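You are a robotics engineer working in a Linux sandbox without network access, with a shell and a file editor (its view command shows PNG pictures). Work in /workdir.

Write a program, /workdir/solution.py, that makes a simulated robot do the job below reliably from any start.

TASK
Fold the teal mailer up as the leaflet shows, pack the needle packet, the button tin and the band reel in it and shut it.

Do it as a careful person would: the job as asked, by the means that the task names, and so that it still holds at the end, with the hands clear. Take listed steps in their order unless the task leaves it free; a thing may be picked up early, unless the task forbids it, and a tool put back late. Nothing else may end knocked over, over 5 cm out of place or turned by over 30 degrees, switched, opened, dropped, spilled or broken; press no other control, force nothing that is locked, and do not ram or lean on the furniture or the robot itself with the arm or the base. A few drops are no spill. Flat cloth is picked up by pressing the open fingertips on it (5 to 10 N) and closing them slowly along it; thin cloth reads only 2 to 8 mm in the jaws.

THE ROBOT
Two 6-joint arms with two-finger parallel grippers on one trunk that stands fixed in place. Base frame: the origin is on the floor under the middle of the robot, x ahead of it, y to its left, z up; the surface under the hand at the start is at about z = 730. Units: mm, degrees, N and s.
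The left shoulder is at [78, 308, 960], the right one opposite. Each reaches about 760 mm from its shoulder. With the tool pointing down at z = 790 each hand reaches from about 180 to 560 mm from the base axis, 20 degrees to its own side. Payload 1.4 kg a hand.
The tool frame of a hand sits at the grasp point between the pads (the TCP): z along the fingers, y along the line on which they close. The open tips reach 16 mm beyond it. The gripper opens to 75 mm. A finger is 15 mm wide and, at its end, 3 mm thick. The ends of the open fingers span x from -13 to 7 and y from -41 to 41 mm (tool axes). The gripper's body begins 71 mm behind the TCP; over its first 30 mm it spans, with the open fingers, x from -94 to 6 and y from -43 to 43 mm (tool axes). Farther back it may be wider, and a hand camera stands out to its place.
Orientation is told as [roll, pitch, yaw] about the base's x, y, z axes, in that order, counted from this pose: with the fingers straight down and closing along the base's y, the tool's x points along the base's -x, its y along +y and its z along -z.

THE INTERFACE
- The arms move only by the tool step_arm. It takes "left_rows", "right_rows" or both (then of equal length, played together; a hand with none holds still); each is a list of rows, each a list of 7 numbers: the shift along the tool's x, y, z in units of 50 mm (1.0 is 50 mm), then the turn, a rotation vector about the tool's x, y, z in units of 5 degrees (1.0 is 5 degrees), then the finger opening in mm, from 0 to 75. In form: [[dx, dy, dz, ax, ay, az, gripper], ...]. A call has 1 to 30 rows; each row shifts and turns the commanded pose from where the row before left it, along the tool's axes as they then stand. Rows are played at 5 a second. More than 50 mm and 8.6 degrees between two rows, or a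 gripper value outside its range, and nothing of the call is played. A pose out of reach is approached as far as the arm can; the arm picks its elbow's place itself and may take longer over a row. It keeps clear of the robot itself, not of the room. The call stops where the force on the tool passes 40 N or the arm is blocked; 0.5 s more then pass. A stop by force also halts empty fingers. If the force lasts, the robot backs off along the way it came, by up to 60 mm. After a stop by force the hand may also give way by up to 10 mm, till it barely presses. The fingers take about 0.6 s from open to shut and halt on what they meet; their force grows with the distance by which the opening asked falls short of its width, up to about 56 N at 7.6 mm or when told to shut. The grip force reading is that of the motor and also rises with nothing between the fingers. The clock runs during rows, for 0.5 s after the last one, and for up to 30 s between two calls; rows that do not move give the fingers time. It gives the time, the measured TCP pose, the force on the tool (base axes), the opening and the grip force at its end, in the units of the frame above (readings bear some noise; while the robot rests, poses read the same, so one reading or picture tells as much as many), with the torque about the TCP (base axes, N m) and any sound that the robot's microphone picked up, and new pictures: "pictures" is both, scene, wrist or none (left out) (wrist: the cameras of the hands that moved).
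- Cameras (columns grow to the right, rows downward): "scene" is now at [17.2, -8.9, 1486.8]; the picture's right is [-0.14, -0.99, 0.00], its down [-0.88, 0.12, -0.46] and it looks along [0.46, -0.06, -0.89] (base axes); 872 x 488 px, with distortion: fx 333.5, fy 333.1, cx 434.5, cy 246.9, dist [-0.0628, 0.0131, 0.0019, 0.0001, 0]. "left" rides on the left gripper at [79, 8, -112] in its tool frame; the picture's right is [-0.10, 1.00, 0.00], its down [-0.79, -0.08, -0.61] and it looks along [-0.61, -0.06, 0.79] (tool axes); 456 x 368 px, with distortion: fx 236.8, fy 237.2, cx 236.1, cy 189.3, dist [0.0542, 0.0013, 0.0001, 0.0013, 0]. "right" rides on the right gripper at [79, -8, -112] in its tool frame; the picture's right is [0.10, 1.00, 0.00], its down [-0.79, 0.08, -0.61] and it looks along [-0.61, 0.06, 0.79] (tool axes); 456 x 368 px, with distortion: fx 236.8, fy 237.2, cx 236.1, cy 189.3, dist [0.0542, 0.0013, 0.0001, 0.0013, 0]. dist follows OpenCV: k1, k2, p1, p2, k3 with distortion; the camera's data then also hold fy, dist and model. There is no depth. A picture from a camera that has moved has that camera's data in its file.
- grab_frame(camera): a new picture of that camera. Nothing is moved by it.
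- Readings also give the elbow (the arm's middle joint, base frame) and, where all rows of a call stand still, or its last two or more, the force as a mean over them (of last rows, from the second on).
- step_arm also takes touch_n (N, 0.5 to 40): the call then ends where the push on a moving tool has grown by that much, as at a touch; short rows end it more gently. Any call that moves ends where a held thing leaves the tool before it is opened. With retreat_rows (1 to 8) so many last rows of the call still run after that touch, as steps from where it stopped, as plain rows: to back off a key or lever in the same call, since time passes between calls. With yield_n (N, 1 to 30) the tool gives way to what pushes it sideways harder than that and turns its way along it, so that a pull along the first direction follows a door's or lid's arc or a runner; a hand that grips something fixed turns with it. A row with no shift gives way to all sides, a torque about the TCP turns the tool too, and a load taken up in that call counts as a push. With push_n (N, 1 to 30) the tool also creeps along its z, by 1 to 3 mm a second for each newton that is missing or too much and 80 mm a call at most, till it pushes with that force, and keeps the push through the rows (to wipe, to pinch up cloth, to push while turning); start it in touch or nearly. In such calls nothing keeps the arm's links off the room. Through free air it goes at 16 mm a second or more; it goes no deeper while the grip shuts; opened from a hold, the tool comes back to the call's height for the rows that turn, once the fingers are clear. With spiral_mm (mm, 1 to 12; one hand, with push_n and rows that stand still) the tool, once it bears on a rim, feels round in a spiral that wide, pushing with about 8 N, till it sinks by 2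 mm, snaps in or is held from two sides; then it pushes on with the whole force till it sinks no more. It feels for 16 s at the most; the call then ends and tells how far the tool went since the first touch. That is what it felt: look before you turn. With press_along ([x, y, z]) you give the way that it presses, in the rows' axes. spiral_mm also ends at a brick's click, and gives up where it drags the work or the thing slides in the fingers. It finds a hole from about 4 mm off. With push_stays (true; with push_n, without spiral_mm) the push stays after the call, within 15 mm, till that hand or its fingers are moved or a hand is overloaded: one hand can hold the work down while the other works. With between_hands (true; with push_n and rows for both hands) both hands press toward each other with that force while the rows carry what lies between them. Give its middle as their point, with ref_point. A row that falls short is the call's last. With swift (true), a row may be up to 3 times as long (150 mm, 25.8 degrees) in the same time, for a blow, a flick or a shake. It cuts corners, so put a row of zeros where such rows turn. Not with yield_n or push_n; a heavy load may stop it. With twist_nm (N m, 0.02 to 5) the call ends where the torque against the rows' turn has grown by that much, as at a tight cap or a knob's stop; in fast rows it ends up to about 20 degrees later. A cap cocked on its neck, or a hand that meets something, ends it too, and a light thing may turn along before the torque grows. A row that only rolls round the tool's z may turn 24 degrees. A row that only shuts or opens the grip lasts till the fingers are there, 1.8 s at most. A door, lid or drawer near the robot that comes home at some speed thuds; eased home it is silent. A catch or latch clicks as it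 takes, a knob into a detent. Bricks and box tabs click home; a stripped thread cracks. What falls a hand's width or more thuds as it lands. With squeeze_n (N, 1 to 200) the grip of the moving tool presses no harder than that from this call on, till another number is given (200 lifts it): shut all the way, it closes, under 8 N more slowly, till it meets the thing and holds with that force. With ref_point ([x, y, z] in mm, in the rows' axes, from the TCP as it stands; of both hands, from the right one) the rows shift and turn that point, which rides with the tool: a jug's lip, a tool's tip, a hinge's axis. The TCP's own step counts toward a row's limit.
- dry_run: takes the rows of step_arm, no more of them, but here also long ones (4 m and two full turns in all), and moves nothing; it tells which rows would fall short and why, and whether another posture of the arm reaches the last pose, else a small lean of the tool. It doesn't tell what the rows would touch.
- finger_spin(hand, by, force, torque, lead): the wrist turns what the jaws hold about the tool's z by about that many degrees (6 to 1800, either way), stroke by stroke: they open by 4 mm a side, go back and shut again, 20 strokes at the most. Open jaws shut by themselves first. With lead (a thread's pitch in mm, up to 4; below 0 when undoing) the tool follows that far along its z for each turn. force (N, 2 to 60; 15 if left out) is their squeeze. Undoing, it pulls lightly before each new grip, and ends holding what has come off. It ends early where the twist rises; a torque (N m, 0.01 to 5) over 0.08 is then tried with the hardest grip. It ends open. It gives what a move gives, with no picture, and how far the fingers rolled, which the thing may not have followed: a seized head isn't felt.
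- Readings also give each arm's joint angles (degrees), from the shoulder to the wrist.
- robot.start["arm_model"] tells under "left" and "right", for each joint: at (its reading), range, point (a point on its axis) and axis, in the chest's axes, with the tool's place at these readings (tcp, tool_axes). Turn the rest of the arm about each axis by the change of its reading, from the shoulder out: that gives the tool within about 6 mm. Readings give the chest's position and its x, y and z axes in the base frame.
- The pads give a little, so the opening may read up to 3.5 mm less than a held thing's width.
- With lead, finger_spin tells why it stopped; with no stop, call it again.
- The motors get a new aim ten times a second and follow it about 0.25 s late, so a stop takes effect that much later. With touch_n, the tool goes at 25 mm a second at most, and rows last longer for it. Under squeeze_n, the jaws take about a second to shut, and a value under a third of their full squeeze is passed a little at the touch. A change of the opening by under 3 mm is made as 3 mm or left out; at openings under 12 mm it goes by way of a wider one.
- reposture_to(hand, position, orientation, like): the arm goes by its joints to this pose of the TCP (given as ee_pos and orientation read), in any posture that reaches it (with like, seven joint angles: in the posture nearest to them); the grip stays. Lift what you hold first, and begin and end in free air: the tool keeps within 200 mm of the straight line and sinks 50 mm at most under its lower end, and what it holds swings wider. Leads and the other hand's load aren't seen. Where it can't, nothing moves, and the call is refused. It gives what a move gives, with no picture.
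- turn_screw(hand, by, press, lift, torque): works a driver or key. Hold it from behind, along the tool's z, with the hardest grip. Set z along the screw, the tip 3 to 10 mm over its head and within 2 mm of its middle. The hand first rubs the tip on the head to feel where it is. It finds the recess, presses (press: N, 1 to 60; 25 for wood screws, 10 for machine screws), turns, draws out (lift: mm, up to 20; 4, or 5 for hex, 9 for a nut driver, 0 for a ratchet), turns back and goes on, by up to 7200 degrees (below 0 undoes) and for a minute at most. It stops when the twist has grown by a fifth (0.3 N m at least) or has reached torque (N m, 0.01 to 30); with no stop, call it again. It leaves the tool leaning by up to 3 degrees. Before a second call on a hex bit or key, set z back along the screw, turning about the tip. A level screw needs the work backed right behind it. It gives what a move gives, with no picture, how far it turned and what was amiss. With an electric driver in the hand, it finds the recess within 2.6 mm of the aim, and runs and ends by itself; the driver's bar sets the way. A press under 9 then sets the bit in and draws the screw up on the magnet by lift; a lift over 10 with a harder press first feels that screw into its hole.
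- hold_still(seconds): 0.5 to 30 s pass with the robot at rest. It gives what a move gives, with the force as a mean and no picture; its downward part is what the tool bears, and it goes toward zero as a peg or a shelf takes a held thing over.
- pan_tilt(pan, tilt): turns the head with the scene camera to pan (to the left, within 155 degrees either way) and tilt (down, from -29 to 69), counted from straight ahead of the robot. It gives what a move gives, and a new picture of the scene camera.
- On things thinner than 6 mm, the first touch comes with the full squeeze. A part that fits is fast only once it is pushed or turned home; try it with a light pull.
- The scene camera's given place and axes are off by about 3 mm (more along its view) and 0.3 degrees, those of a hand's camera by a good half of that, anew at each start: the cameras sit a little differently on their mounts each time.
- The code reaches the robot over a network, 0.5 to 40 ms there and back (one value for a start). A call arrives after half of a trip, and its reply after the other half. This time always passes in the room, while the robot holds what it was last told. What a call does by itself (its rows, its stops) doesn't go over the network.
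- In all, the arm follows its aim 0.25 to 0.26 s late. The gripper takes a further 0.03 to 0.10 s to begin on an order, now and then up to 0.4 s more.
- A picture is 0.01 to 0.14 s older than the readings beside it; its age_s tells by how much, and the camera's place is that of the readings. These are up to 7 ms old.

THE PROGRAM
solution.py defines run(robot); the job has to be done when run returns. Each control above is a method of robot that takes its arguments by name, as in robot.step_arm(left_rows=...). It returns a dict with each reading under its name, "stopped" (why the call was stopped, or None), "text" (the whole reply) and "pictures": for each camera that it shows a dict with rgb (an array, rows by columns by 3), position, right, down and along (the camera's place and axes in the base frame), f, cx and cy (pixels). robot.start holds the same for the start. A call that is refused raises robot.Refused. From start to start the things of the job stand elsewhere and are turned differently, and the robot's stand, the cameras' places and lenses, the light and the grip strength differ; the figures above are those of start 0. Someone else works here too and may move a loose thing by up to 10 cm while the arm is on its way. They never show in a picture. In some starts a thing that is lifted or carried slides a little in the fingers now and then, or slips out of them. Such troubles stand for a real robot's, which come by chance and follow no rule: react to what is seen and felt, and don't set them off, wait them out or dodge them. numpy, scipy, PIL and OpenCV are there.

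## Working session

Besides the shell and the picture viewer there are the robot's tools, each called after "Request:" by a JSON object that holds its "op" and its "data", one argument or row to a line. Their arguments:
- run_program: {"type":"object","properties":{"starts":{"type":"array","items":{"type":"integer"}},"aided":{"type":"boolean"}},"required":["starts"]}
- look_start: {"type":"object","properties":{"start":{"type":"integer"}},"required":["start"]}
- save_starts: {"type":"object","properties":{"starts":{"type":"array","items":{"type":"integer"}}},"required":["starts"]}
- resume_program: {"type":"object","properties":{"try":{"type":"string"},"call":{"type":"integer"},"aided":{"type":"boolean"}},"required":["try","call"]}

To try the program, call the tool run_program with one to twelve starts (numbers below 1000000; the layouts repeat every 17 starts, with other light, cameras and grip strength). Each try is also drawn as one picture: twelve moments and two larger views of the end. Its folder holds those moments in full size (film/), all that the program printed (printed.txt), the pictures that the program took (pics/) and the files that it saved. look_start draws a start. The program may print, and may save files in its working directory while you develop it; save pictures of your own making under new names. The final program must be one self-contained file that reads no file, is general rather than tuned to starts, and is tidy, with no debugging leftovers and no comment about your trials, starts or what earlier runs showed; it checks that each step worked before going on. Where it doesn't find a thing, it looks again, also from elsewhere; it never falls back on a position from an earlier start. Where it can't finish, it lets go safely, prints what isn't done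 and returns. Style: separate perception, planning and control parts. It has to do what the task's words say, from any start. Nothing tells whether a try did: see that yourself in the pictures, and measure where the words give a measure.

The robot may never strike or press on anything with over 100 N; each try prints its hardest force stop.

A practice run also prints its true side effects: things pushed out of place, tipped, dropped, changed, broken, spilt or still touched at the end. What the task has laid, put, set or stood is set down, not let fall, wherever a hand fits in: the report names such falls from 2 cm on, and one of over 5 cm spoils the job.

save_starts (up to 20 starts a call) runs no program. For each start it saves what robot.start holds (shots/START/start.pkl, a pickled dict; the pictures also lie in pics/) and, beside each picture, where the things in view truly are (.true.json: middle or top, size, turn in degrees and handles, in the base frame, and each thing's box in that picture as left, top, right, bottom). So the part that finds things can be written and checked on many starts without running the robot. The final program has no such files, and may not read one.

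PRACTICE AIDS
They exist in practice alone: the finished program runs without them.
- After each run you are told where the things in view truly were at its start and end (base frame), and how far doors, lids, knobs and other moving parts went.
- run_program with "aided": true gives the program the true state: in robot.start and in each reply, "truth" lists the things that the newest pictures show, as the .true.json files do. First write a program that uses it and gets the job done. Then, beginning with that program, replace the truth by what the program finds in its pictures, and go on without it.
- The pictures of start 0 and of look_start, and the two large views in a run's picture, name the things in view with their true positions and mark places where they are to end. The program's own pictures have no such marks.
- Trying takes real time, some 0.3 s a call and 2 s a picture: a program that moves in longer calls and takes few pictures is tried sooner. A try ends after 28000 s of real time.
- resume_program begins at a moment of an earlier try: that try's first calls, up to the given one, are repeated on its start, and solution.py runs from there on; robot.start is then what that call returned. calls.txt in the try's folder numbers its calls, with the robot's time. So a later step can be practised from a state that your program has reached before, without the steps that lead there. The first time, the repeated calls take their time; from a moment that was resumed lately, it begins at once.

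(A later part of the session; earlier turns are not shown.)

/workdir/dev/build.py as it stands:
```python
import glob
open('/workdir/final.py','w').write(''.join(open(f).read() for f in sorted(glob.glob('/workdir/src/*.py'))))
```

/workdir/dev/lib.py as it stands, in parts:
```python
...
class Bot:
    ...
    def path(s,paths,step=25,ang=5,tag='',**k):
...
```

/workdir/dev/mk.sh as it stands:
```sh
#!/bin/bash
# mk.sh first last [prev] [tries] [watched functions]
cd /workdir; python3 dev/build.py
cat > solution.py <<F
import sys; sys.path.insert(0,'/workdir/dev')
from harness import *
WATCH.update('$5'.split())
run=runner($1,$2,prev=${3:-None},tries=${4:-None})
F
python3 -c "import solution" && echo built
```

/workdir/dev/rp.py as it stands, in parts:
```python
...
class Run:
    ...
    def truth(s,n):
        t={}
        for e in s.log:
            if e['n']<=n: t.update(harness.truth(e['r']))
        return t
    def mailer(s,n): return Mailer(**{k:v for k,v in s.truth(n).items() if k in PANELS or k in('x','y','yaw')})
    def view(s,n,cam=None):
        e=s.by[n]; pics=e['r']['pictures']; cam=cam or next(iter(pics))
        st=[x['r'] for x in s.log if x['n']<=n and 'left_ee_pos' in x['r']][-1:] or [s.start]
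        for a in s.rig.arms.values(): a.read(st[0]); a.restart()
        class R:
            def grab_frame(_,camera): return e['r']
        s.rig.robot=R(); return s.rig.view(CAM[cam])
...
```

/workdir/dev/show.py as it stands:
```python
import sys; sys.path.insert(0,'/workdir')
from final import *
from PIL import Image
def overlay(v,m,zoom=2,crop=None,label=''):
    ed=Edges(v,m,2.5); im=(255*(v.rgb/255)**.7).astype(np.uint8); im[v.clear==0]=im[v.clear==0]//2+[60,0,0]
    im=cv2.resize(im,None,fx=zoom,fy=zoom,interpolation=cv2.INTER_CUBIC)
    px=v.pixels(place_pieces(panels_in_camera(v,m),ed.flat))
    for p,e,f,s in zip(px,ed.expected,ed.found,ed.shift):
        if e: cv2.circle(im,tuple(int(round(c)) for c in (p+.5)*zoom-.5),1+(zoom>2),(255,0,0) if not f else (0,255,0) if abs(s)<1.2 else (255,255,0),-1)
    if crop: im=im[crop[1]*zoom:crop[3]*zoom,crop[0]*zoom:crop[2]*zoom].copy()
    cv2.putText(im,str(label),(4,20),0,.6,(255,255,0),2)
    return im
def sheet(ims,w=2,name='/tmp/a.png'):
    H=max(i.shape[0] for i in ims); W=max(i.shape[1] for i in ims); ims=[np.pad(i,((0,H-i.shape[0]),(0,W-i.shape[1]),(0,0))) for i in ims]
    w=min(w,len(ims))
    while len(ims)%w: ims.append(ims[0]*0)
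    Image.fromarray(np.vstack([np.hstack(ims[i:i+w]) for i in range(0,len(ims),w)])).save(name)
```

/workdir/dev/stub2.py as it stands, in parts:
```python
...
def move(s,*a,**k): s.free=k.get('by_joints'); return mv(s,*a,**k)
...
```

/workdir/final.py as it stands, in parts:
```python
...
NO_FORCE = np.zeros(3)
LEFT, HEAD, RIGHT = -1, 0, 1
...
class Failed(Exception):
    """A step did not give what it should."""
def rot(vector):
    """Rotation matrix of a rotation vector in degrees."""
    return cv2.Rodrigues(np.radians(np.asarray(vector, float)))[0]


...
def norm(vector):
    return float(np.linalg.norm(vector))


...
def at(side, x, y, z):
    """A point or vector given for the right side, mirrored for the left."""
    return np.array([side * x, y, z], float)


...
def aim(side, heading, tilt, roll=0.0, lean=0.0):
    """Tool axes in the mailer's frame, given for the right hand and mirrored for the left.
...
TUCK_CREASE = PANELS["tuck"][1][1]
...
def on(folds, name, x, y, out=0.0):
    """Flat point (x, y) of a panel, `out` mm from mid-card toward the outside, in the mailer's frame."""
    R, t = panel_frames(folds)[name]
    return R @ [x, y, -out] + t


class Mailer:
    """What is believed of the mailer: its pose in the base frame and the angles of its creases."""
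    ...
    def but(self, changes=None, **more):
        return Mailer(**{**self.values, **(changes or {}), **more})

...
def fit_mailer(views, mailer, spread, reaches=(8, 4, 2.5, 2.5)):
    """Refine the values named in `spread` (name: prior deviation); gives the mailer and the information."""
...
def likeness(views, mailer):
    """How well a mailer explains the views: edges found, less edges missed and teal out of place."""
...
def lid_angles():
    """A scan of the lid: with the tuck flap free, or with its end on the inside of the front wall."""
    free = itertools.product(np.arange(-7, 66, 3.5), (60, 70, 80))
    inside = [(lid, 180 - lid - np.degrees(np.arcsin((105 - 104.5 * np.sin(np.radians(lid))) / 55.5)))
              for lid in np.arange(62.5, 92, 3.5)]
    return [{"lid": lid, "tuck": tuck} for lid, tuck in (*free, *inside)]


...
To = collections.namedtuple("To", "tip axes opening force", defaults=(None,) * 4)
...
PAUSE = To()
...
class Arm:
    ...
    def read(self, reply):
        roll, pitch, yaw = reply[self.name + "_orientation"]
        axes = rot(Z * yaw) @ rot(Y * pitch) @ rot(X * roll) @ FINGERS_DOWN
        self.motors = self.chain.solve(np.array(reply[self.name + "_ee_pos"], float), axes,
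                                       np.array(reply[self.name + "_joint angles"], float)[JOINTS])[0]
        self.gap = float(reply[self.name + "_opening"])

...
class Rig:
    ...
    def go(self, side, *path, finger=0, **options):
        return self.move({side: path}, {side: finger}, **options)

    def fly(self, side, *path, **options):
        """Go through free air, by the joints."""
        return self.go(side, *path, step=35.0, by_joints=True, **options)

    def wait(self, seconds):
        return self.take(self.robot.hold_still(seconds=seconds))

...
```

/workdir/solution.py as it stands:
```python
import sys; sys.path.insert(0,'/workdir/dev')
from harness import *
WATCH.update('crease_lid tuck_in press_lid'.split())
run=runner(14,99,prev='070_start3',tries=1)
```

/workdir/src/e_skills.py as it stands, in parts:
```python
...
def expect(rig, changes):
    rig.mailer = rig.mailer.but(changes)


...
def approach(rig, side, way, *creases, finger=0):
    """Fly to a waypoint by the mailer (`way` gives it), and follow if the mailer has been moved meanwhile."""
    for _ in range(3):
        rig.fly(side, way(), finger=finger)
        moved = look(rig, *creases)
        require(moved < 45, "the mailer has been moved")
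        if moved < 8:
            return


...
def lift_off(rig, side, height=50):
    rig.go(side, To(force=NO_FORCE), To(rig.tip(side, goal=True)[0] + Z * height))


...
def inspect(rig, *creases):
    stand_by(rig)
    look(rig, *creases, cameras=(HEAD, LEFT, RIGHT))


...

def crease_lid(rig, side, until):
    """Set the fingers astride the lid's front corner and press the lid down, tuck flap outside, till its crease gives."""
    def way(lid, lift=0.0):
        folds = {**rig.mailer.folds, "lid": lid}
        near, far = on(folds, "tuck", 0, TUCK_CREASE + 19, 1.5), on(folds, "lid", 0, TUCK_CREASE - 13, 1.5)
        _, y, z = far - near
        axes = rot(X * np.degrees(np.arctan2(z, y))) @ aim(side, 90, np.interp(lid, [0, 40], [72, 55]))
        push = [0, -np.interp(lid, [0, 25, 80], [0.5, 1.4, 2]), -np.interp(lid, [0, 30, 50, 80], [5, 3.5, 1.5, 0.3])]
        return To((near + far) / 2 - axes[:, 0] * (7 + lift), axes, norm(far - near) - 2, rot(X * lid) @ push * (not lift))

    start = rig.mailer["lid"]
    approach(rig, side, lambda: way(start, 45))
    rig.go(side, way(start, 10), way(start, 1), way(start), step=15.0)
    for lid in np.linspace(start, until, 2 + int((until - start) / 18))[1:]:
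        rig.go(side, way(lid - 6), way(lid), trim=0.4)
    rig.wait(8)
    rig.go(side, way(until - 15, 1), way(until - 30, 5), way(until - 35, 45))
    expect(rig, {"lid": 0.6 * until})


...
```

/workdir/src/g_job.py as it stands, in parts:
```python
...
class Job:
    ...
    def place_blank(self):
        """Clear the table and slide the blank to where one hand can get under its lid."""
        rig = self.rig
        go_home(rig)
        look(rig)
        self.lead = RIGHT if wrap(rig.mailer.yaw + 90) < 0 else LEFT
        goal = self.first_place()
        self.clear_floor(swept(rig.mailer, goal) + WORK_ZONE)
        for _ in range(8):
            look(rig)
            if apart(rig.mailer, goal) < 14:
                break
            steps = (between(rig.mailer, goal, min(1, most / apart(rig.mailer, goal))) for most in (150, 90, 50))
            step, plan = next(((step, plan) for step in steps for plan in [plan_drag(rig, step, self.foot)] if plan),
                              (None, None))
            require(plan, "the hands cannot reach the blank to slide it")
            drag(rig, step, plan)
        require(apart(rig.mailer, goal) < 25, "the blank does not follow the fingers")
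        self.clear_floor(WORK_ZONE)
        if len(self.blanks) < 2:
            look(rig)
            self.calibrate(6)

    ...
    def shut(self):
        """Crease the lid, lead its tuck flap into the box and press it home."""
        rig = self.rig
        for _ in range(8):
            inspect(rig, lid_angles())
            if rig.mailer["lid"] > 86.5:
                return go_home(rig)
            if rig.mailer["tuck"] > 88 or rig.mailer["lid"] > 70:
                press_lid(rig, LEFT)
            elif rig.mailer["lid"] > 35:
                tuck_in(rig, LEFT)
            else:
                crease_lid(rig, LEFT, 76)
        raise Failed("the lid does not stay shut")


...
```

```bash
cd /workdir && cat runs/072_start3/out.txt | cut -c1-200 | head -70; python3 dev/rp.py 072_start3 560 620 | cut -c1-200 | grep -v look:
```

```text
== 14 shut the lid from #556 t=0
#560 inspect (393,1,-92) d(1,1,-0) L=1/nan T=68/68 rt=81/90 ri=98/90
#561 t=1053 true (392,0,-92) tilt 0 B=90 F=nan L=0 T=68 lw=93 rw=93
#562 approach (394,0,-92) d(2,0,0) rt=81/90 ri=98/90
#563 t=1055 true (393,1,-91) tilt 0 B=90 F=90 L=3 T=80 lw=93 rw=93
#564 t=1056 true (393,1,-91) tilt 0 B=91 F=90 L=15 T=83 lw=93 rw=93
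#565 t=1058 true (393,1,-91) tilt 0 B=91 F=90 L=29 T=83 lw=93 rw=93
#566 t=1059 true (392,1,-92) tilt 0 B=91 F=90 L=43 T=80 lw=93 rw=93
#567 t=1060 true (391,0,-91) tilt 1 B=91 F=90 L=60 T=76 lw=93 rw=93
#568 t=1061 true (389,0,-92) tilt 0 B=91 F=90 L=77 T=71 lw=93 rw=93
#570 t=1072 true (389,0,-92) tilt 0 B=91 F=90 L=46 T=68 lw=93 rw=93
#574 inspect (390,1,-92) d(1,1,0) L=49/46 T=63/68 rt=81/90 ri=98/90
#575 t=1083 true (389,0,-92) tilt 0 B=91 F=90 L=46 T=68 lw=93 rw=93
#576 t=1086 true (389,0,-92) tilt 0 B=91 F=90 L=46 T=68 lw=93 rw=93
#577 t=1088 true (389,0,-92) tilt 0 B=91 F=90 L=46 T=68 lw=93 rw=93
#578 approach (388,1,-92) d(-1,1,0) rt=81/90 ri=98/90
#579 t=1090 true (385,0,-91) tilt 0 B=91 F=90 L=46 T=68 lw=93 rw=93
#580 t=1091 true (385,0,-91) tilt 0 B=91 F=90 L=47 T=69 lw=93 rw=93
#581 t=1092 true (385,0,-92) tilt 0 B=91 F=90 L=47 T=87 lw=93 rw=93
#582 t=1093 true (385,0,-92) tilt 0 B=91 F=90 L=47 T=102 lw=93 rw=93
#583 t=1094 true (384,-2,-91) tilt 0 B=91 F=90 L=42 T=119 lw=93 rw=93
#584 t=1095 true (384,-2,-91) tilt 0 B=91 F=90 L=43 T=122 lw=93 rw=93
#585 t=1096 true (383,-2,-92) tilt 0 B=91 F=90 L=42 T=114 lw=93 rw=93
#586 t=1097 true (382,-1,-92) tilt 0 B=91 F=90 L=42 T=96 lw=93 rw=93
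#587 t=1099 true (383,-1,-92) tilt 0 B=91 F=90 L=42 T=70 lw=93 rw=93
#588 t=1101 true (383,-1,-92) tilt 0 B=91 F=90 L=42 T=70 lw=93 rw=93
#589 t=1103 true (383,-1,-92) tilt 0 B=91 F=90 L=42 T=70 lw=93 rw=93
#593 inspect (410,47,-116) d(2,0,0) L=47/46 T=73/70 rt=81/90 ri=98/90
#594 t=1119 true (408,47,-116) tilt 0 B=91 F=90 L=46 T=70 lw=93 rw=93
#595 t=1121 true (408,47,-116) tilt 0 B=91 F=90 L=46 T=70 lw=93 rw=93
#596 t=1123 true (408,47,-116) tilt 0 B=91 F=90 L=46 T=70 lw=93 rw=93
#597 approach (411,49,-116) d(3,2,0) rt=81/90 ri=98/90
#598 t=1125 true (408,47,-116) tilt 0 B=91 F=90 L=46 T=70 lw=93 rw=93
#599 t=1126 true (408,47,-116) tilt 0 B=91 F=90 L=47 T=72 lw=93 rw=93
#600 t=1127 true (408,47,-116) tilt 0 B=91 F=90 L=48 T=83 lw=93 rw=93
#601 t=1128 true (408,47,-116) tilt 0 B=91 F=90 L=48 T=99 lw=93 rw=93
#602 t=1129 true (408,47,-116) tilt 0 B=90 F=90 L=42 T=119 lw=93 rw=93
#603 t=1130 true (408,47,-116) tilt 0 B=90 F=90 L=41 T=121 lw=93 rw=93
#604 t=1131 true (406,49,-117) tilt 0 B=90 F=90 L=38 T=112 lw=93 rw=93
#605 t=1132 true (404,50,-117) tilt 0 B=90 F=90 L=38 T=92 lw=93 rw=93
#606 t=1134 true (405,49,-117) tilt 0 B=90 F=90 L=38 T=71 lw=93 rw=93
#607 t=1136 true (405,49,-117) tilt 0 B=90 F=90 L=38 T=71 lw=93 rw=93
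#608 t=1138 true (405,49,-117) tilt 0 B=90 F=90 L=38 T=71 lw=93 rw=93
#612 inspect (409,51,-119) d(1,0,-1) L=40/39 T=71/70 rt=81/90 ri=98/90
#613 t=1150 true (408,51,-118) tilt 0 B=90 F=90 L=39 T=70 lw=92 rw=93
#614 t=1153 true (408,51,-118) tilt 0 B=90 F=90 L=39 T=70 lw=92 rw=93
#615 t=1155 true (408,51,-118) tilt 0 B=90 F=90 L=39 T=70 lw=92 rw=93
#616 approach (411,52,-118) d(3,1,0) rt=81/90 ri=98/90
#617 t=1158 true (408,51,-118) tilt 0 B=90 F=90 L=39 T=70 lw=92 rw=93
#618 t=1159 true (408,51,-118) tilt 0 B=90 F=90 L=40 T=73 lw=92 rw=93
#619 t=1160 true (408,51,-119) tilt 0 B=90 F=90 L=46 T=84 lw=92 rw=93
#620 t=1161 true (408,51,-119) tilt 0 B=90 F=90 L=46 T=101 lw=92 rw=93
#621 t=1162 true (408,51,-119) tilt 0 B=90 F=90 L=42 T=119 lw=92 rw=93
#622 t=1163 true (407,52,-119) tilt 0 B=90 F=90 L=42 T=120 lw=92 rw=93
#623 t=1164 true (406,52,-119) tilt 0 B=90 F=90 L=39 T=113 lw=92 rw=93
#624 t=1164 true (403,54,-119) tilt 0 B=90 F=90 L=39 T=94 lw=92 rw=93
#625 t=1167 true (403,54,-119) tilt 0 B=90 F=90 L=39 T=71 lw=92 rw=93
#626 t=1169 true (403,54,-119) tilt 0 B=90 F=90 L=39 T=71 lw=92 rw=93
#627 t=1171 true (403,54,-119) tilt 0 B=90 F=90 L=39 T=71 lw=92 rw=93
#631 inspect (404,54,-119) d(1,0,-0) L=40/39 T=72/71 rt=81/90 ri=98/90
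#632 t=1182 true (403,54,-119) tilt 0 B=90 F=90 L=39 T=71 lw=92 rw=93
#633 t=1185 true (403,54,-119) tilt 0 B=90 F=90 L=39 T=71 lw=92 rw=93
#634 t=1187 true (403,54,-119) tilt 0 B=90 F=90 L=39 T=71 lw=92 rw=93
#635 approach (406,55,-118) d(3,1,1) rt=81/90 ri=98/90
#636 t=1190 true (403,54,-119) tilt 0 B=90 F=90 L=39 T=71 lw=92 rw=93
#637 t=1191 true (404,54,-119) tilt 0 B=90 F=90 L=40 T=72 lw=92 rw=93
#638 t=1192 true (403,54,-119) tilt 0 B=90 F=90 L=46 T=84 lw=92 rw=93
#639 t=1193 true (403,54,-119) tilt 0 B=90 F=90 L=46 T=101 lw=92 rw=93
#640 t=1194 true (403,55,-120) tilt 0 B=90 F=90 L=40 T=121 lw=92 rw=93
#641 t=1195 true (403,55,-120) tilt 0 B=90 F=90 L=40 T=121 lw=92 rw=93
561 approach:1267 l [ 15.6  80.9 195.4] e[-0.7 -0.2 -4.1] F[1.3 1.6 1.2] o26 scene left
563 crease_lid:1737 l [  0.8  47.1 164.6] e[-1.4 -2.1 -6.4] F[-0.1 -0.3 -3.9] o26 scene left
564 crease_lid:1739 l [  1.6  24.1 160.6] e[-1.3  2.6 -5.3] F[-0.4 -0.3 -2.7] o26 scene left
565 crease_lid:1739 l [  2.4   0.4 150.6] e[-1.2  4.3 -3.2] F[-0.3 -0.3 -1.7] o26 scene left
566 crease_lid:1739 l [  2.7 -21.5 135.6] e[-1.3  3.6  0.2] F[ 0.6 -0.5 -1.3] o26 scene left
567 crease_lid:1739 l [  3.5 -41.1 112.3] e[-0.4 -0.2 -0.2] F[-0.6 -1.2  0.2] o26 scene left
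568 crease_lid:1739 l [  3.5 -52.6  83.2] e[-0.5 -2.4 -3. ] F[-3.1 -2.8  2.8] o26 scene left
569 crease_lid:1740 
570 crease_lid:1741 l [ 29.2 -14.4 172.9] e[-0.6 -0.5 -5.4] F[-1.1 -0.3  2.1] o26 scene left
571 stand_by:1502 l [-249.7  -24.3  136.8] e[0.3 0.7 1.8] F[-0.3 -0.2  2.1] o75 | r [251.7 -24.2 135.1] e[1.7 0.9 0.1] F[-1.2  0.8 -2.1] o75
575 tuck_in:1753 r [126.3  71.5  56. ] e[ 1.3 -0.5  1. ] F[-0.  -0.3  0.1] o0 scene right
576 tuck_in:1754 l [-120.5 -100.5  160.7] e[-0.5 -0.5  0.7] F[ 1.4  1.5 -3.1] o0 scene left
577 approach:1267 l [ -2.1 -75.9 149.9] e[-2.  -1.8 -6.1] F[ 0.5  0.7 -0.8] o0 scene left
579 tuck_in:1756 r [ 7.4 58.3 48.4] e[ 2.4 -1.7 -3.6] F[-0.1 -0.2 -0.1] o0 scene right
580 tuck_in:1757 l [ -3.  -62.4 118.1] e[-3.  -1.4 -5.4] F[ 0.7  0.9 -1.7] o0 scene left
581 tuck_in:1760 l [ -3.6 -56.  107. ] e[-3.5 -0.8 -4.6] F[ 0.7  1.4 -0.7] o0 | r [ 6.9 57.7 49.7] e[ 1.9 -2.2 -2.2] F[ 0.3 -1.7  0.1] o0 scene right left
582 tuck_in:1760 l [ -3.7 -48.2 100.7] e[-3.7  1.4  0. ] F[ 1.3  3.  -1.4] o0 | r [ 6.3 57.9 51.9] e[ 1.3 -1.9 -0. ] F[-0.  -2.4  0. ] o0 scene right left
583 tuck_in:1760 l [ -0.  -37.1  96.6] e[0.  4.6 4.1] F[ 1.1  3.2 -1. ] o0 | r [ 5.5 57.3 52.4] e[ 0.4 -2.5  0.5] F[ 0.  -3.1  0.1] o0 scene right left
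584 tuck_in:1760 l [  1.9 -35.7  93.8] e[1.9 5.7 5. ] F[ 0.8  2.1 -1. ] o0 | r [ 4.9 57.2 52.6] e[-0.2 -2.6  0.8] F[ 0.2 -2.9  0.3] o0 scene right left
585 tuck_in:1760 l [  0.5 -41.3  80. ] e[0.6 3.4 1.1] F[ 0.6  1.4 -0.5] o0 | r [ 5.2 56.7 53.9] e[ 0.1 -3.   2.1] F[-0.2 -2.3  0.3] o0 scene right left
586 tuck_in:1760 l [  0.1 -47.1  67.2] e[0.2 1.8 0. ] F[ 0.5  0.7 -0.1] o0 | r [ 3.5 56.2 55.6] e[-1.7 -3.4  3.8] F[-0.3 -1.3  0.3] o0 scene right left
587 tuck_in:1761 l [ -0.4 -93.  130. ] e[-0.3  0.1 -3.6] F[ 0.1 -0.1 -0.1] o0 | r [ 4.3 57.3 50.8] e[-0.9 -2.2 -0.9] F[0.8 0.1 0.9] o0 scene right left
588 tuck_in:1762 r [134.9  79.5  56.4] e[-0.1 -0.5  1.4] F[ 0.4 -0.2  0.5] o0 scene right
589 tuck_in:1763 r [180.5  38.3 100.3] e[ 0.5 -1.7  0.3] F[0.  0.2 0.4] o0 scene right
590 stand_by:1502 l [-251.8  -24.7  136.2] e[-1.8  0.3  1.2] F[ 0.1 -0.4  1.7] o75 | r [249.7 -24.5 137.6] e[-0.3  0.5  2.6] F[-0.7  0.7 -1.7] o75
594 tuck_in:1753 r [126.1  72.5  55.4] e[1.1 0.6 0.4] F[-0.4  0.   0.5] o0 scene right
595 tuck_in:1754 l [-120.8 -100.2  161.6] e[-0.8 -0.2  1.6] F[ 0.6  0.5 -0.1] o0 scene left
596 approach:1267 l [  0.4 -74.9 151.7] e[ 0.4 -0.6 -0.4] F[ 0.6  2.9 -3.1] o0 scene left
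598 tuck_in:1756 r [ 6.5 59.4 49.7] e[ 1.5 -0.5 -2.2] F[-1.1  0.1 -0.6] o0 scene right
599 tuck_in:1757 l [ -1.9 -59.4 117.3] e[-1.9 -2.5 -4.5] F[ 0.6  1.  -0.7] o0 scene left
600 tuck_in:1760 l [ -1.2 -56.5 108.2] e[-1.1 -1.2 -3.3] F[0.6 1.1 0. ] o0 | r [ 6.8 59.  51.6] e[ 1.7 -0.9 -0.3] F[-1.1 -1.2 -0.5] o0 scene right left
601 tuck_in:1760 l [ -1.8 -48.9 101.8] e[-1.8  0.7  1.1] F[ 0.9  2.6 -0.9] o0 | r [ 5.5 58.6 53.2] e[ 0.3 -1.2  1.3] F[-0.5 -2.1 -0.2] o0 scene right left
602 tuck_in:1760 l [  0.3 -34.7  98.5] e[0.3 7.  6.1] F[ 1.1  3.8 -1.6] o0 | r [ 5.1 58.8 53.1] e[-0.1 -1.   1.3] F[ 0.  -3.1 -0.1] o0 scene right left
603 tuck_in:1760 l [  0.5 -35.1  93.9] e[0.5 6.4 5.2] F[0.7 1.8 0.1] o0 | r [ 5.  58.7 53.1] e[-0.2 -1.1  1.4] F[ 0.3 -3.1  0. ] o0 scene right left
604 tuck_in:1760 l [  0.6 -40.1  82.6] e[0.6 4.7 3.6] F[0.5 0.6 1.2] o0 | r [ 7.  56.2 51.8] e[ 1.7 -3.5  0.1] F[ 0.2 -2.7  0.5] o0 scene right left
605 tuck_in:1760 l [  0.6 -46.1  70.6] e[0.6 2.8 3.5] F[ 0.6  1.4 -0.3] o0 | r [ 6.6 54.6 54. ] e[ 1.3 -5.   2.3] F[-0.9 -1.8 -0.1] o0 scene right left
606 tuck_in:1761 l [  0.1 -92.8 133.3] e[ 0.1  0.3 -0.3] F[ 0.7  2.6 -3.1] o0 | r [ 4.5 59.9 54.2] e[-0.9  0.3  2.6] F[0.1 0.  0.4] o0 scene right left
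607 tuck_in:1762 r [135.5  80.3  54.1] e[ 0.5  0.4 -0.8] F[0.  0.  0.5] o0 scene right
608 tuck_in:1763 r [180.7  39.1 101.3] e[ 0.7 -0.8  1.4] F[-0.8  0.3 -0.1] o0 scene right
609 stand_by:1502 l [-251.7  -27.4  135.4] e[-1.4 -2.8  0.6] F[0.1 0.  2.4] o75 | r [250.  -23.1 138.4] e[-0.   1.9  3.5] F[-2.1  0.8 -3. ] o75
613 tuck_in:1753 r [125.9  71.3  54.4] e[ 0.9 -0.6 -0.6] F[0.7 0.  1.2] o0 scene right
614 tuck_in:1754 l [-119.7 -101.6  161.8] e[ 0.3 -1.5  1.8] F[ 0.4 -0.2  1.5] o0 scene left
615 approach:1267 l [  0.2 -63.2 167.7] e[ 0.3 -0.7 -0.1] F[ 0.7  3.3 -3.4] o0 scene left
617 tuck_in:1756 r [ 8.8 59.2 49.1] e[ 3.8 -0.8 -2.8] F[-1.3 -0.1 -0.5] o0 scene right
618 tuck_in:1757 l [  0.1 -53.9 129.5] e[ 0.1 -4.1 -5.7] F[ 0.6  1.3 -1.1] o0 scene left
619 tuck_in:1760 l [ -0.6 -55.9 110.4] e[-0.6 -0.6 -1.1] F[ 0.9  3.4 -2.9] o0 | r [ 7.8 58.9 49.5] e[ 2.7 -1.  -2.4] F[-1.4 -1.4 -0.7] o0 scene right left
620 tuck_in:1760 l [ -0.7 -46.5 103.3] e[-0.7  3.1  2.7] F[ 0.9  3.1 -1.9] o0 | r [ 5.8 58.8 52.2] e[ 0.7 -1.   0.3] F[-1.1 -2.3 -0.6] o0 scene right left
```

```bash
cd /workdir && python3 - <<'E'
s=open('src/e_skills.py').read()
i=s.index('def crease_lid(rig, side, until):')
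s=s[:i]+'''def astride(rig, side, lid, tuck, reaches, tilt, lift=0.0):
    """The fingers astride the lid's front corner, their ends this far along the tuck flap and along the lid."""
    folds = {**rig.mailer.folds, "lid": lid, "tuck": tuck}
    near, far = on(folds, "tuck", 0, TUCK_CREASE + reaches[0], 1.5), on(folds, "lid", 0, TUCK_CREASE - reaches[1], 1.5)
    _, y, z = far - near
    turn = rot(X * np.degrees(np.arctan2(z, y)))
    tip = (near + far) / 2 + turn @ Z * (7 * np.sin(np.radians(tilt)) + lift)
    return To(tip, turn @ aim(side, 90, tilt), norm(far - near), NO_FORCE)


def crease_lid(rig, side, until):
    """Press the lid down by its corner, with the tuck flap outside, till its crease gives."""
    def way(lid, lift=0.0):
        push = [0, -np.interp(lid, [0, 25, 80], [0.5, 1.4, 2]), -np.interp(lid, [0, 30, 50, 80], [5, 3.5, 1.5, 0.3])]
        return astride(rig, side, lid, rig.mailer["tuck"], (18, 12), np.interp(lid, [0, 40], [72, 55]), lift)._replace(
            force=rot(X * lid) @ push * (not lift))

    start = rig.mailer["lid"]
    approach(rig, side, lambda: way(start, 45))
    rig.go(side, way(start, 10), way(start, 1), way(start), step=15.0)
    for lid in np.linspace(start, until, 2 + int((until - start) / 18))[1:]:
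        rig.go(side, way(lid - 6), way(lid), trim=0.4)
    rig.wait(8)
    rig.go(side, way(until - 15, 1), way(until - 30, 5), way(until - 35, 45))
    expect(rig, {"lid": 0.6 * until})


def shut_lid(rig, side, reach):
    """Squeeze the tuck flap in, lower it behind the front wall and press the lid home; the other hand backs the box."""
    def way(lid, tuck, lift=0.0):
        return astride(rig, side, lid, tuck, (reach, reach), 30, lift)

    def on_lid(lid, turn, opening, force):
        return To(on({**rig.mailer.folds, "lid": lid}, "lid", 0, TUCK_CREASE - reach, 5), rot(X * turn) @ aim(side, 90, 30),
                  opening, -Z * force)

    lid, tuck = rig.mailer["lid"], rig.mailer["tuck"]
    rig.fly(-side, To(at(-side, 150, 30, 90), aim(-side, 90, 50, 70), 0), To(at(-side, 125, 72, 55), aim(-side, 101, 48, 100)))
    approach(rig, side, lambda: way(lid, tuck, 60))
    rig.go(-side, To(at(-side, 5, 72, 48)), To(at(-side, 5, 61, 52)))
    rig.go(side, way(lid, tuck, 12), way(lid, tuck, 2)._replace(force=-Z))
    for lid, tuck in ((47, 85), (49, 102), (51, 120), (58, 120), (66, 116)):
        push = np.interp(tuck, [70, 120], [0.3, 2])
        rig.move({side: [way(lid, tuck)._replace(force=(0, push, -2)), PAUSE], -side: [To(force=-Y * 0.8 * push)]}, trim=0.6)
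    rear, opening = int(np.sign(aim(side, 90, 30)[1, 1])), rig.arms[side].opening
    rig.move({side: [on_lid(69, 12, opening, 2), on_lid(73, 0, 55, 3)], -side: [To(force=NO_FORCE)]}, {side: rear}, trim=0)
    rig.go(-side, To(at(-side, 5, 75, 50)), To(at(-side, 135, 80, 55)))
    rig.go(side, on_lid(81, -8, 60, 4), on_lid(90, -12, 60, 10), PAUSE, finger=rear)
    rig.wait(8)
    lift_off(rig, side, 100)
    rig.fly(-side, To(at(-side, 180, 40, 100), aim(-side, 90, 50, 70)))
    expect(rig, {"lid": 90, "tuck": 90})
'''
open('src/e_skills.py','w').write(s)
s=open('src/g_job.py').read()
i=s.index('            if rig.mailer["tuck"] > 88 or'); j=s.index('        raise Failed("the lid does not stay shut")')
s=s[:i]+'''            if rig.mailer["lid"] > 35:
                shut_lid(rig, LEFT, 36)
            else:
                crease_lid(rig, LEFT, 76)
'''+s[j:]
s=s.replace("""        for _ in range(8):
            inspect(rig, lid_angles())""","""        for _ in range(3):
            inspect(rig, lid_angles())""")
open('src/g_job.py','w').write(s)
E
dev/mk.sh 14 99 "'070_start3'" 1 "crease_lid shut_lid" && python3 dev/stub2.py 14 14 3 8 10
```

```text
built
3 401 834; 8 418 860; 10 423 873; 
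```

Request:
{"op": "resume_program", "data": {
  "try": "070_start3",
  "call": 556,
  "aided": true
}}

```text
start 3: the program ran to its end; ended at 1163 s after 59 calls; force stops 0; side effects: none; picture: runs/073_start3/film.png
truly, at the start (base frame, mm): teal mailer middle [383.0, 81.0, 731.0], turned -59.0 degrees; needle packet middle [554.0, -309.0, 738.0], turned -90.0 degrees; teal mailer inside top [387.0, 83.0, 733.0], turned -59.0 degrees; button tin middle [416.0, 369.0, 738.0], turned 20.0 degrees; band reel middle [426.0, -190.0, 738.0], turned 31.0 degrees; teal mailer right front ear middle [369.0, -60.0, 731.0], turned to -0.0 degrees (shut 90.0, open 0.0); teal mailer left outer wall middle [320.0, 188.0, 731.0], turned to -0.0 degrees (shut 90.0, open 0.0); teal mailer left front ear middle [253.0, 136.0, 731.0], turned to -0.0 degrees (shut 90.0, open 0.0); teal mailer front wall middle [310.0, 37.0, 731.0], turned to 0.0 degrees (shut 90.0, open 0.0); teal mailer left wall top middle [302.0, 218.0, 731.0], turned to 0.0 degrees (shut 90.0, open 0.0); teal mailer right outer wall middle [447.0, -27.0, 731.0], turned to -0.0 degrees (shut 90.0, open 0.0); teal mailer right wall top middle [465.0, -57.0, 731.0], turned to 0.0 degrees (shut 90.0, open 0.0); teal mailer left inner wall middle [284.0, 248.0, 731.0], turned to 0.0 degrees (shut 90.0, open 0.0); teal mailer right inner wall middle [482.0, -86.0, 731.0], turned to 0.0 degrees (shut 90.0, open 0.0); teal mailer left back ear middle [398.0, 222.0, 731.0], turned to 0.0 degrees (shut 90.0, open 0.0); teal mailer back wall middle [457.0, 125.0, 731.0], turned to -0.0 degrees (shut 90.0, open 0.0)
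truly, at the end (base frame, mm): frame riser middle [315.0, 566.0, 737.0], turned 90.0 degrees; wing nut middle [385.0, 566.0, 739.0], turned 16.0 degrees; frame riser middle [315.0, 624.0, 737.0], turned 90.0 degrees; wing nut middle [385.0, 624.0, 739.0], turned 4.0 degrees; teal mailer right wall top middle [367.0, -96.0, 795.0], turned to 89.8 degrees (shut 90.0, open 0.0); teal mailer right lid wing middle [364.0, -86.0, 806.0], turned to 93.2 degrees (shut 90.0, open 0.0); frame riser middle [315.0, 682.0, 737.0], turned 90.0 degrees; teal mailer left wall top middle [385.0, 84.0, 795.0], turned to 82.5 degrees (shut 90.0, open 0.0); teal mailer right outer wall middle [367.0, -99.0, 763.0], turned to 89.6 degrees (shut 90.0, open 0.0); wing nut middle [385.0, 682.0, 739.0], turned -8.0 degrees; heddle block middle [475.0, 665.0, 751.0], turned -84.0 degrees; teal mailer right inner wall middle [367.0, -92.0, 764.0], turned to 89.6 degrees (shut 90.0, open 0.0); teal mailer left outer wall middle [385.0, 87.0, 763.0], turned to 89.6 degrees (shut 90.0, open 0.0); wound shuttle middle [560.0, 655.0, 739.0], turned -93.0 degrees; teal mailer tuck flap middle [317.0, 0.0, 846.0], turned to 54.1 degrees (shut 90.0, open 0.0); heddle block middle [475.0, 730.0, 751.0], turned -96.0 degrees
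truly, parts that move: teal mailer right front ear turns from 90 (shut) to 0 (open) degrees: -0 at the start, -0 to 89.5 on the way, 89.5 at the end; teal mailer left outer wall turns from 90 (shut) to 0 (open) degrees: -0 at the start, -0 to 89.6 on the way, 89.6 at the end; teal mailer left front ear turns from 90 (shut) to 0 (open) degrees: -0 at the start, -0 to 89.5 on the way, 89.5 at the end; teal mailer front wall turns from 90 (shut) to 0 (open) degrees: 0 at the start, 0 to 91.2 on the way, 91 at the end; teal mailer left wall top turns from 90 (shut) to 0 (open) degrees: 0 at the start, 0 to 82.5 on the way, 82.5 at the end; teal mailer right outer wall turns from 90 (shut) to 0 (open) degrees: -0 at the start, -0 to 89.6 on the way, 89.6 at the end; teal mailer right wall top turns from 90 (shut) to 0 (open) degrees: 0 at the start, 0 to 89.9 on the way, 89.8 at the end; teal mailer left inner wall turns from 90 (shut) to 0 (open) degrees: 0 at the start, 0 to 96.9 on the way, 96.8 at the end
the lid does not stay shut; giving up
```

```bash
cd /workdir && cat runs/073_start3/out.txt | cut -c1-200 | head -50; python3 dev/rp.py 073_start3 575 600 | cut -c1-200 | grep -v look:
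```

```text
== 14 shut the lid from #556 t=0
#560 inspect (393,1,-92) d(1,1,-0) L=1/nan T=68/68 rt=81/90 ri=98/90
#561 t=1052 true (392,0,-92) tilt 0 B=90 F=nan L=0 T=68 lw=93 rw=93
#562 approach (394,0,-92) d(2,0,0) rt=81/90 ri=98/90
#563 t=1055 true (392,0,-92) tilt 0 B=90 F=90 L=4 T=84 lw=93 rw=93
#564 t=1057 true (392,0,-92) tilt 0 B=91 F=90 L=14 T=85 lw=93 rw=93
#565 t=1058 true (392,0,-92) tilt 0 B=91 F=90 L=27 T=84 lw=93 rw=93
#566 t=1060 true (391,0,-91) tilt 0 B=91 F=90 L=41 T=81 lw=93 rw=93
#567 t=1061 true (391,0,-91) tilt 1 B=91 F=90 L=59 T=76 lw=93 rw=93
#568 t=1062 true (388,0,-92) tilt 0 B=91 F=90 L=77 T=71 lw=93 rw=93
#570 t=1073 true (388,1,-92) tilt 0 B=91 F=90 L=46 T=68 lw=93 rw=93
#574 inspect (389,1,-92) d(1,0,-0) L=50/46 T=62/68 rt=81/90 ri=98/90
#575 t=1083 true (388,1,-92) tilt 0 B=91 F=90 L=46 T=68 lw=93 rw=93
#576 t=1085 true (388,1,-92) tilt 0 B=91 F=90 L=46 T=68 lw=93 rw=93
#577 approach (391,1,-92) d(3,0,-0) rt=81/90 ri=98/90
#578 t=1088 true (388,1,-92) tilt 0 B=91 F=90 L=46 T=68 lw=93 rw=93
#579 t=1089 true (388,1,-92) tilt 0 B=91 F=90 L=49 T=67 lw=93 rw=93
#580 t=1090 true (387,1,-92) tilt 0 B=91 F=90 L=55 T=72 lw=93 rw=93
#581 t=1091 true (390,-1,-92) tilt 0 B=91 F=90 L=57 T=84 lw=93 rw=93
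#582 t=1092 true (392,-3,-93) tilt 0 B=91 F=90 L=60 T=99 lw=93 rw=93
#583 t=1094 true (395,-7,-93) tilt 0 B=91 F=91 L=64 T=96 lw=93 rw=93
#584 t=1094 true (396,-8,-93) tilt 0 B=91 F=91 L=71 T=92 lw=93 rw=93
#585 t=1096 true (395,-7,-94) tilt 0 B=91 F=91 L=68 T=67 lw=93 rw=93
#586 t=1098 true (394,-7,-94) tilt 0 B=91 F=91 L=68 T=67 lw=93 rw=93
#587 t=1100 true (394,-6,-94) tilt 0 B=91 F=91 L=86 T=54 lw=93 rw=93
#589 t=1112 true (382,-3,-94) tilt 0 B=91 F=91 L=53 T=54 lw=93 rw=93
#590 t=1114 true (382,-3,-94) tilt 0 B=91 F=91 L=53 T=54 lw=93 rw=93
#594 inspect (383,-2,-94) d(1,1,0) L=55/53 T=57/54 rt=81/90 ri=98/90
#595 t=1124 true (382,-3,-94) tilt 0 B=91 F=91 L=53 T=54 lw=93 rw=93
#596 t=1127 true (382,-3,-94) tilt 0 B=91 F=91 L=53 T=54 lw=93 rw=93
#597 approach (385,-2,-94) d(3,1,-0) rt=81/90 ri=98/90
#598 t=1129 true (382,-3,-94) tilt 0 B=91 F=91 L=53 T=54 lw=93 rw=93
#599 t=1130 true (382,-3,-94) tilt 0 B=91 F=91 L=55 T=58 lw=93 rw=93
#600 t=1131 true (382,-3,-94) tilt 0 B=91 F=91 L=58 T=66 lw=93 rw=93
#601 t=1132 true (384,-3,-94) tilt 0 B=91 F=91 L=60 T=77 lw=93 rw=93
#602 t=1134 true (387,-8,-95) tilt 0 B=91 F=91 L=64 T=90 lw=93 rw=93
#603 t=1135 true (388,-9,-95) tilt 0 B=91 F=91 L=70 T=92 lw=93 rw=93
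#604 t=1136 true (390,-12,-95) tilt 0 B=91 F=91 L=75 T=89 lw=93 rw=93
#605 t=1137 true (389,-11,-96) tilt 0 B=91 F=91 L=68 T=68 lw=93 rw=93
#606 t=1140 true (389,-11,-96) tilt 0 B=91 F=91 L=68 T=68 lw=93 rw=93
#607 t=1141 true (387,-9,-96) tilt 0 B=91 F=91 L=86 T=54 lw=93 rw=93
#609 t=1153 true (376,-6,-96) tilt 0 B=91 F=91 L=53 T=54 lw=93 rw=93
#610 t=1155 true (376,-6,-96) tilt 0 B=91 F=91 L=53 T=54 lw=93 rw=93
#610 >>> the lid does not stay shut; giving up
Traceback (most recent call last):
  File "/workdir/dev/harness.py", line 75, in run
    snap(i); Pr(f'== {i} {name} from #{tap.n} t={tap.t:.0f}'); F.attempt(job.rig,stage,*([tries] if tries else [])); snap(i+1)
                                                               ~~~~~~~~~^^^^^^^^^^^^^^^^^^^^^^^^^^^^^^^^^^^^^^^^^^^
  File "/workdir/final.py", line 2136, in attempt
    raise Failed("no try is left")
575 shut_lid:1762 r [126.2  71.9  56. ] e[ 1.2 -0.1  1. ] F[-0.6  0.1 -0.5] o0 scene right
576 approach:1267 l [ -0.4 -22.  174.8] e[-0.4 -3.4 -2.9] F[-0.4  0.2  2.2] o63 scene left
578 shut_lid:1764 r [ 8.5 58.8 49.4] e[ 3.4 -2.1 -2.6] F[-1.4  0.5 -0.6] o0 scene right
579 shut_lid:1765 l [ -3.1 -29.4 115.2] e[-3.  -1.3 -5.2] F[-0.2 -0.1  1. ] o63 scene left
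580 shut_lid:1768 l [ -5.3 -28.8 109. ] e[-5.2 -5.5 -6.6] F[0.2 0.8 0.7] o55 | r [ 5.6 58.  52.4] e[ 0.5 -2.8  0.5] F[-0.8 -0.1 -0.3] o0 scene right left
581 shut_lid:1768 l [ -3.6 -27.9 105.4] e[-3.6 -6.5 -4. ] F[ 0.8  1.8 -0.2] o48 | r [ 4.4 60.7 52.1] e[-0.6 -0.1  0.2] F[-0.2 -0.9 -0.2] o0 scene right left
582 shut_lid:1768 l [ -2.8 -25.9 100.9] e[-2.8 -7.8 -3.8] F[ 1.5  3.9 -2. ] o38 | r [ 3.6 63.3 54.1] e[-1.5  2.6  2.2] F[ 0.1 -1.8 -0.3] o0 scene right left
583 shut_lid:1768 l [  1.4 -26.9  95. ] e[ 1.4 -4.4 -0.7] F[ 1.6  4.7 -2.6] o38 | r [ 3.4 66.5 53.2] e[-1.8  5.8  1.3] F[ 0.9 -2.7  0.3] o0 scene right left
584 shut_lid:1768 l [  2.3 -29.7  84.9] e[ 2.3 -2.5  0.1] F[ 2.1  5.9 -3.7] o42 | r [ 3.7 66.5 55.1] e[-1.4  5.8  3.3] F[ 0.5 -2.6  0.3] o0 scene right left
585 shut_lid:1770 l [ 2.6 -0.7 90.6] e[2.6 9.8 1.7] F[ 0.1 -0.2 -0.6] o55 | r [ 5.8 65.5 55. ] e[0.6 4.9 3.2] F[-0.  -1.   0.4] o0 scene right left
586 shut_lid:1771 r [134.8  78.8  55.9] e[-0.2 -1.2  0.9] F[0.3 0.1 0.6] o0 scene right
587 shut_lid:1772 l [ 1.3 -3.9 71.8] e[ 1.3 11.   2.7] F[  0.4  -0.8 -10.5] o61 scene left
588 shut_lid:1773 
589 lift_off:1281 l [ -2.5 -43.8 170.7] e[-2.5  1.4 -4.9] F[ 0.5 -0.1  0.5] o61 scene left
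590 shut_lid:1775 r [180.7  39.  101.2] e[ 0.7 -1.   1.2] F[-0.1  0.2  0.4] o0 scene right
591 stand_by:1502 l [-253.5  -25.2  136.4] e[-3.5 -0.1  1.4] F[1.  0.4 0.4] o75 | r [250.6 -25.5 138.3] e[ 0.6 -0.5  3.3] F[-1.3  1.2 -3.2] o75
595 shut_lid:1762 r [125.7  71.6  57.7] e[ 0.7 -0.4  2.8] F[-0.5  0.  -0.6] o0 scene right
596 approach:1267 l [  0.1 -28.5 167.4] e[ 0.2 -1.1 -3.8] F[-0.2 -0.   1.5] o65 scene left
598 shut_lid:1764 r [ 7.9 59.2 49.7] e[ 2.9 -1.8 -2.3] F[-1.4  0.5 -0.4] o0 scene right
599 shut_lid:1765 l [ -3.5 -35.  107.8] e[-3.4 -1.4 -5.7] F[ 0.8  0.2 -0.5] o65 scene left
600 shut_lid:1768 l [ -5.1 -27.5 108.9] e[-5.  -4.3 -6.7] F[0.6 0.8 0.2] o55 | r [ 6.2 59.6 51.9] e[ 1.2 -1.3 -0. ] F[-0.5 -0.6 -0.1] o0 scene right left
```

```bash
cd /workdir && cat dev/show.py && cat > /tmp/r3.py <<'E'
import sys; sys.path.insert(0,'/workdir/dev'); sys.path.insert(0,'/workdir')
from rp import *
r=Run('073_start3'); V=[r.view(n) for n in (572,573,574)]
est=Mailer(**r.by[575]['mailer']); t=r.truth(574); tr=est.but({k:t[k] for k in('x','y','yaw','lid','tuck','back','left wing','right wing')})
print(est.values); print(likeness(V,est),likeness(V,tr))
for m in (est,tr):
    f,I=fit_mailer(V,m,{'x':8,'y':8,'yaw':4,'lid':4,'tuck':4},(4,2.5,2.5)); print({k:round(f[k],1) for k in('x','y','yaw','lid','tuck')},likeness(V,f),np.sqrt(np.diag(np.linalg.inv(I))))
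    f,I=fit_mailer(V,m,{'x':8,'y':8,'yaw':4,'lid':10,'tuck':10,'back':2},(4,2.5,2.5,2.5)); print({k:round(f[k],1) for k in('x','y','yaw','lid','tuck','back')},likeness(V,f),np.sqrt(np.diag(np.linalg.inv(I))))
ims=[]
for m in (est,tr):
    ims+=[overlay(V[0],m,6,(365,200,465,300)),overlay(V[1],m,2,(78,34,378,334)),overlay(V[2],m,2,(78,34,378,334))]
sheet(ims,3)
E
python3 /tmp/r3.py
```

```text
import sys; sys.path.insert(0,'/workdir')
from final import *
from PIL import Image
def overlay(v,m,zoom=2,crop=None,label=''):
    ed=Edges(v,m,2.5); im=(255*(v.rgb/255)**.7).astype(np.uint8); im[v.clear==0]=im[v.clear==0]//2+[60,0,0]
    im=cv2.resize(im,None,fx=zoom,fy=zoom,interpolation=cv2.INTER_CUBIC)
    px=v.pixels(place_pieces(panels_in_camera(v,m),ed.flat))
    for p,e,f,s in zip(px,ed.expected,ed.found,ed.shift):
        if e: cv2.circle(im,tuple(int(round(c)) for c in (p+.5)*zoom-.5),1+(zoom>2),(255,0,0) if not f else (0,255,0) if abs(s)<1.2 else (255,255,0),-1)
    if crop: im=im[crop[1]*zoom:crop[3]*zoom,crop[0]*zoom:crop[2]*zoom].copy()
    cv2.putText(im,str(label),(4,20),0,.6,(255,255,0),2)
    return im
def sheet(ims,w=2,name='/tmp/a.png'):
    H=max(i.shape[0] for i in ims); W=max(i.shape[1] for i in ims); ims=[np.pad(i,((0,H-i.shape[0]),(0,W-i.shape[1]),(0,0))) for i in ims]
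    w=min(w,len(ims))
    while len(ims)%w: ims.append(ims[0]*0)
    Image.fromarray(np.vstack([np.hstack(ims[i:i+w]) for i in range(0,len(ims),w)])).save(name)
{'x': np.float64(388.53477852953444), 'y': np.float64(1.2237347820954112), 'z': 730.0, 'roll': 0.0, 'pitch': 0.0, 'yaw': np.float64(-92.31959254203805), 'back': np.float64(90.29470729435083), 'left back ear': np.float64(83.3250550454391), 'right back ear': np.float64(86.48859114875118), 'lid': np.float64(49.51686781688824), 'front': np.float64(90.01942398791016), 'left front ear': np.float64(89.86435535708188), 'right front ear': np.float64(87.7434536465126), 'left outer': 90, 'left top': 81, 'left inner': 98, 'right outer': 90, 'right top': 81, 'right inner': 98, 'tuck': np.float64(61.535635158712424), 'left wing': np.float64(94.15863503028119), 'right wing': np.float64(94.99613971406824)}
-2787.8935865054013 -2947.9644069254914
{'x': np.float64(388.8), 'y': np.float64(1.2), 'yaw': np.float64(-92.4), 'lid': np.float64(49.4), 'tuck': np.float64(62.2)} -2771.407376244489 [0.1 0.1 0.1 0.2 1.1]
{'x': np.float64(389.1), 'y': np.float64(1.3), 'yaw': np.float64(-92.3), 'lid': np.float64(47.2), 'tuck': np.float64(66.6), 'back': np.float64(91.8)} -2717.499813745769 [0.1 0.1 0.1 0.3 1.4 0.2]
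{'x': np.float64(389.0), 'y': np.float64(1.3), 'yaw': np.float64(-92.3), 'lid': np.float64(48.1), 'tuck': np.float64(65.9)} -2726.4359225829025 [0.1 0.1 0.1 0.2 1.2]
{'x': np.float64(389.1), 'y': np.float64(1.4), 'yaw': np.float64(-92.2), 'lid': np.float64(47.0), 'tuck': np.float64(67.0), 'back': np.float64(91.9)} -2717.184719799439 [0.1 0.1 0.1 0.3 1.3 0.2]
```

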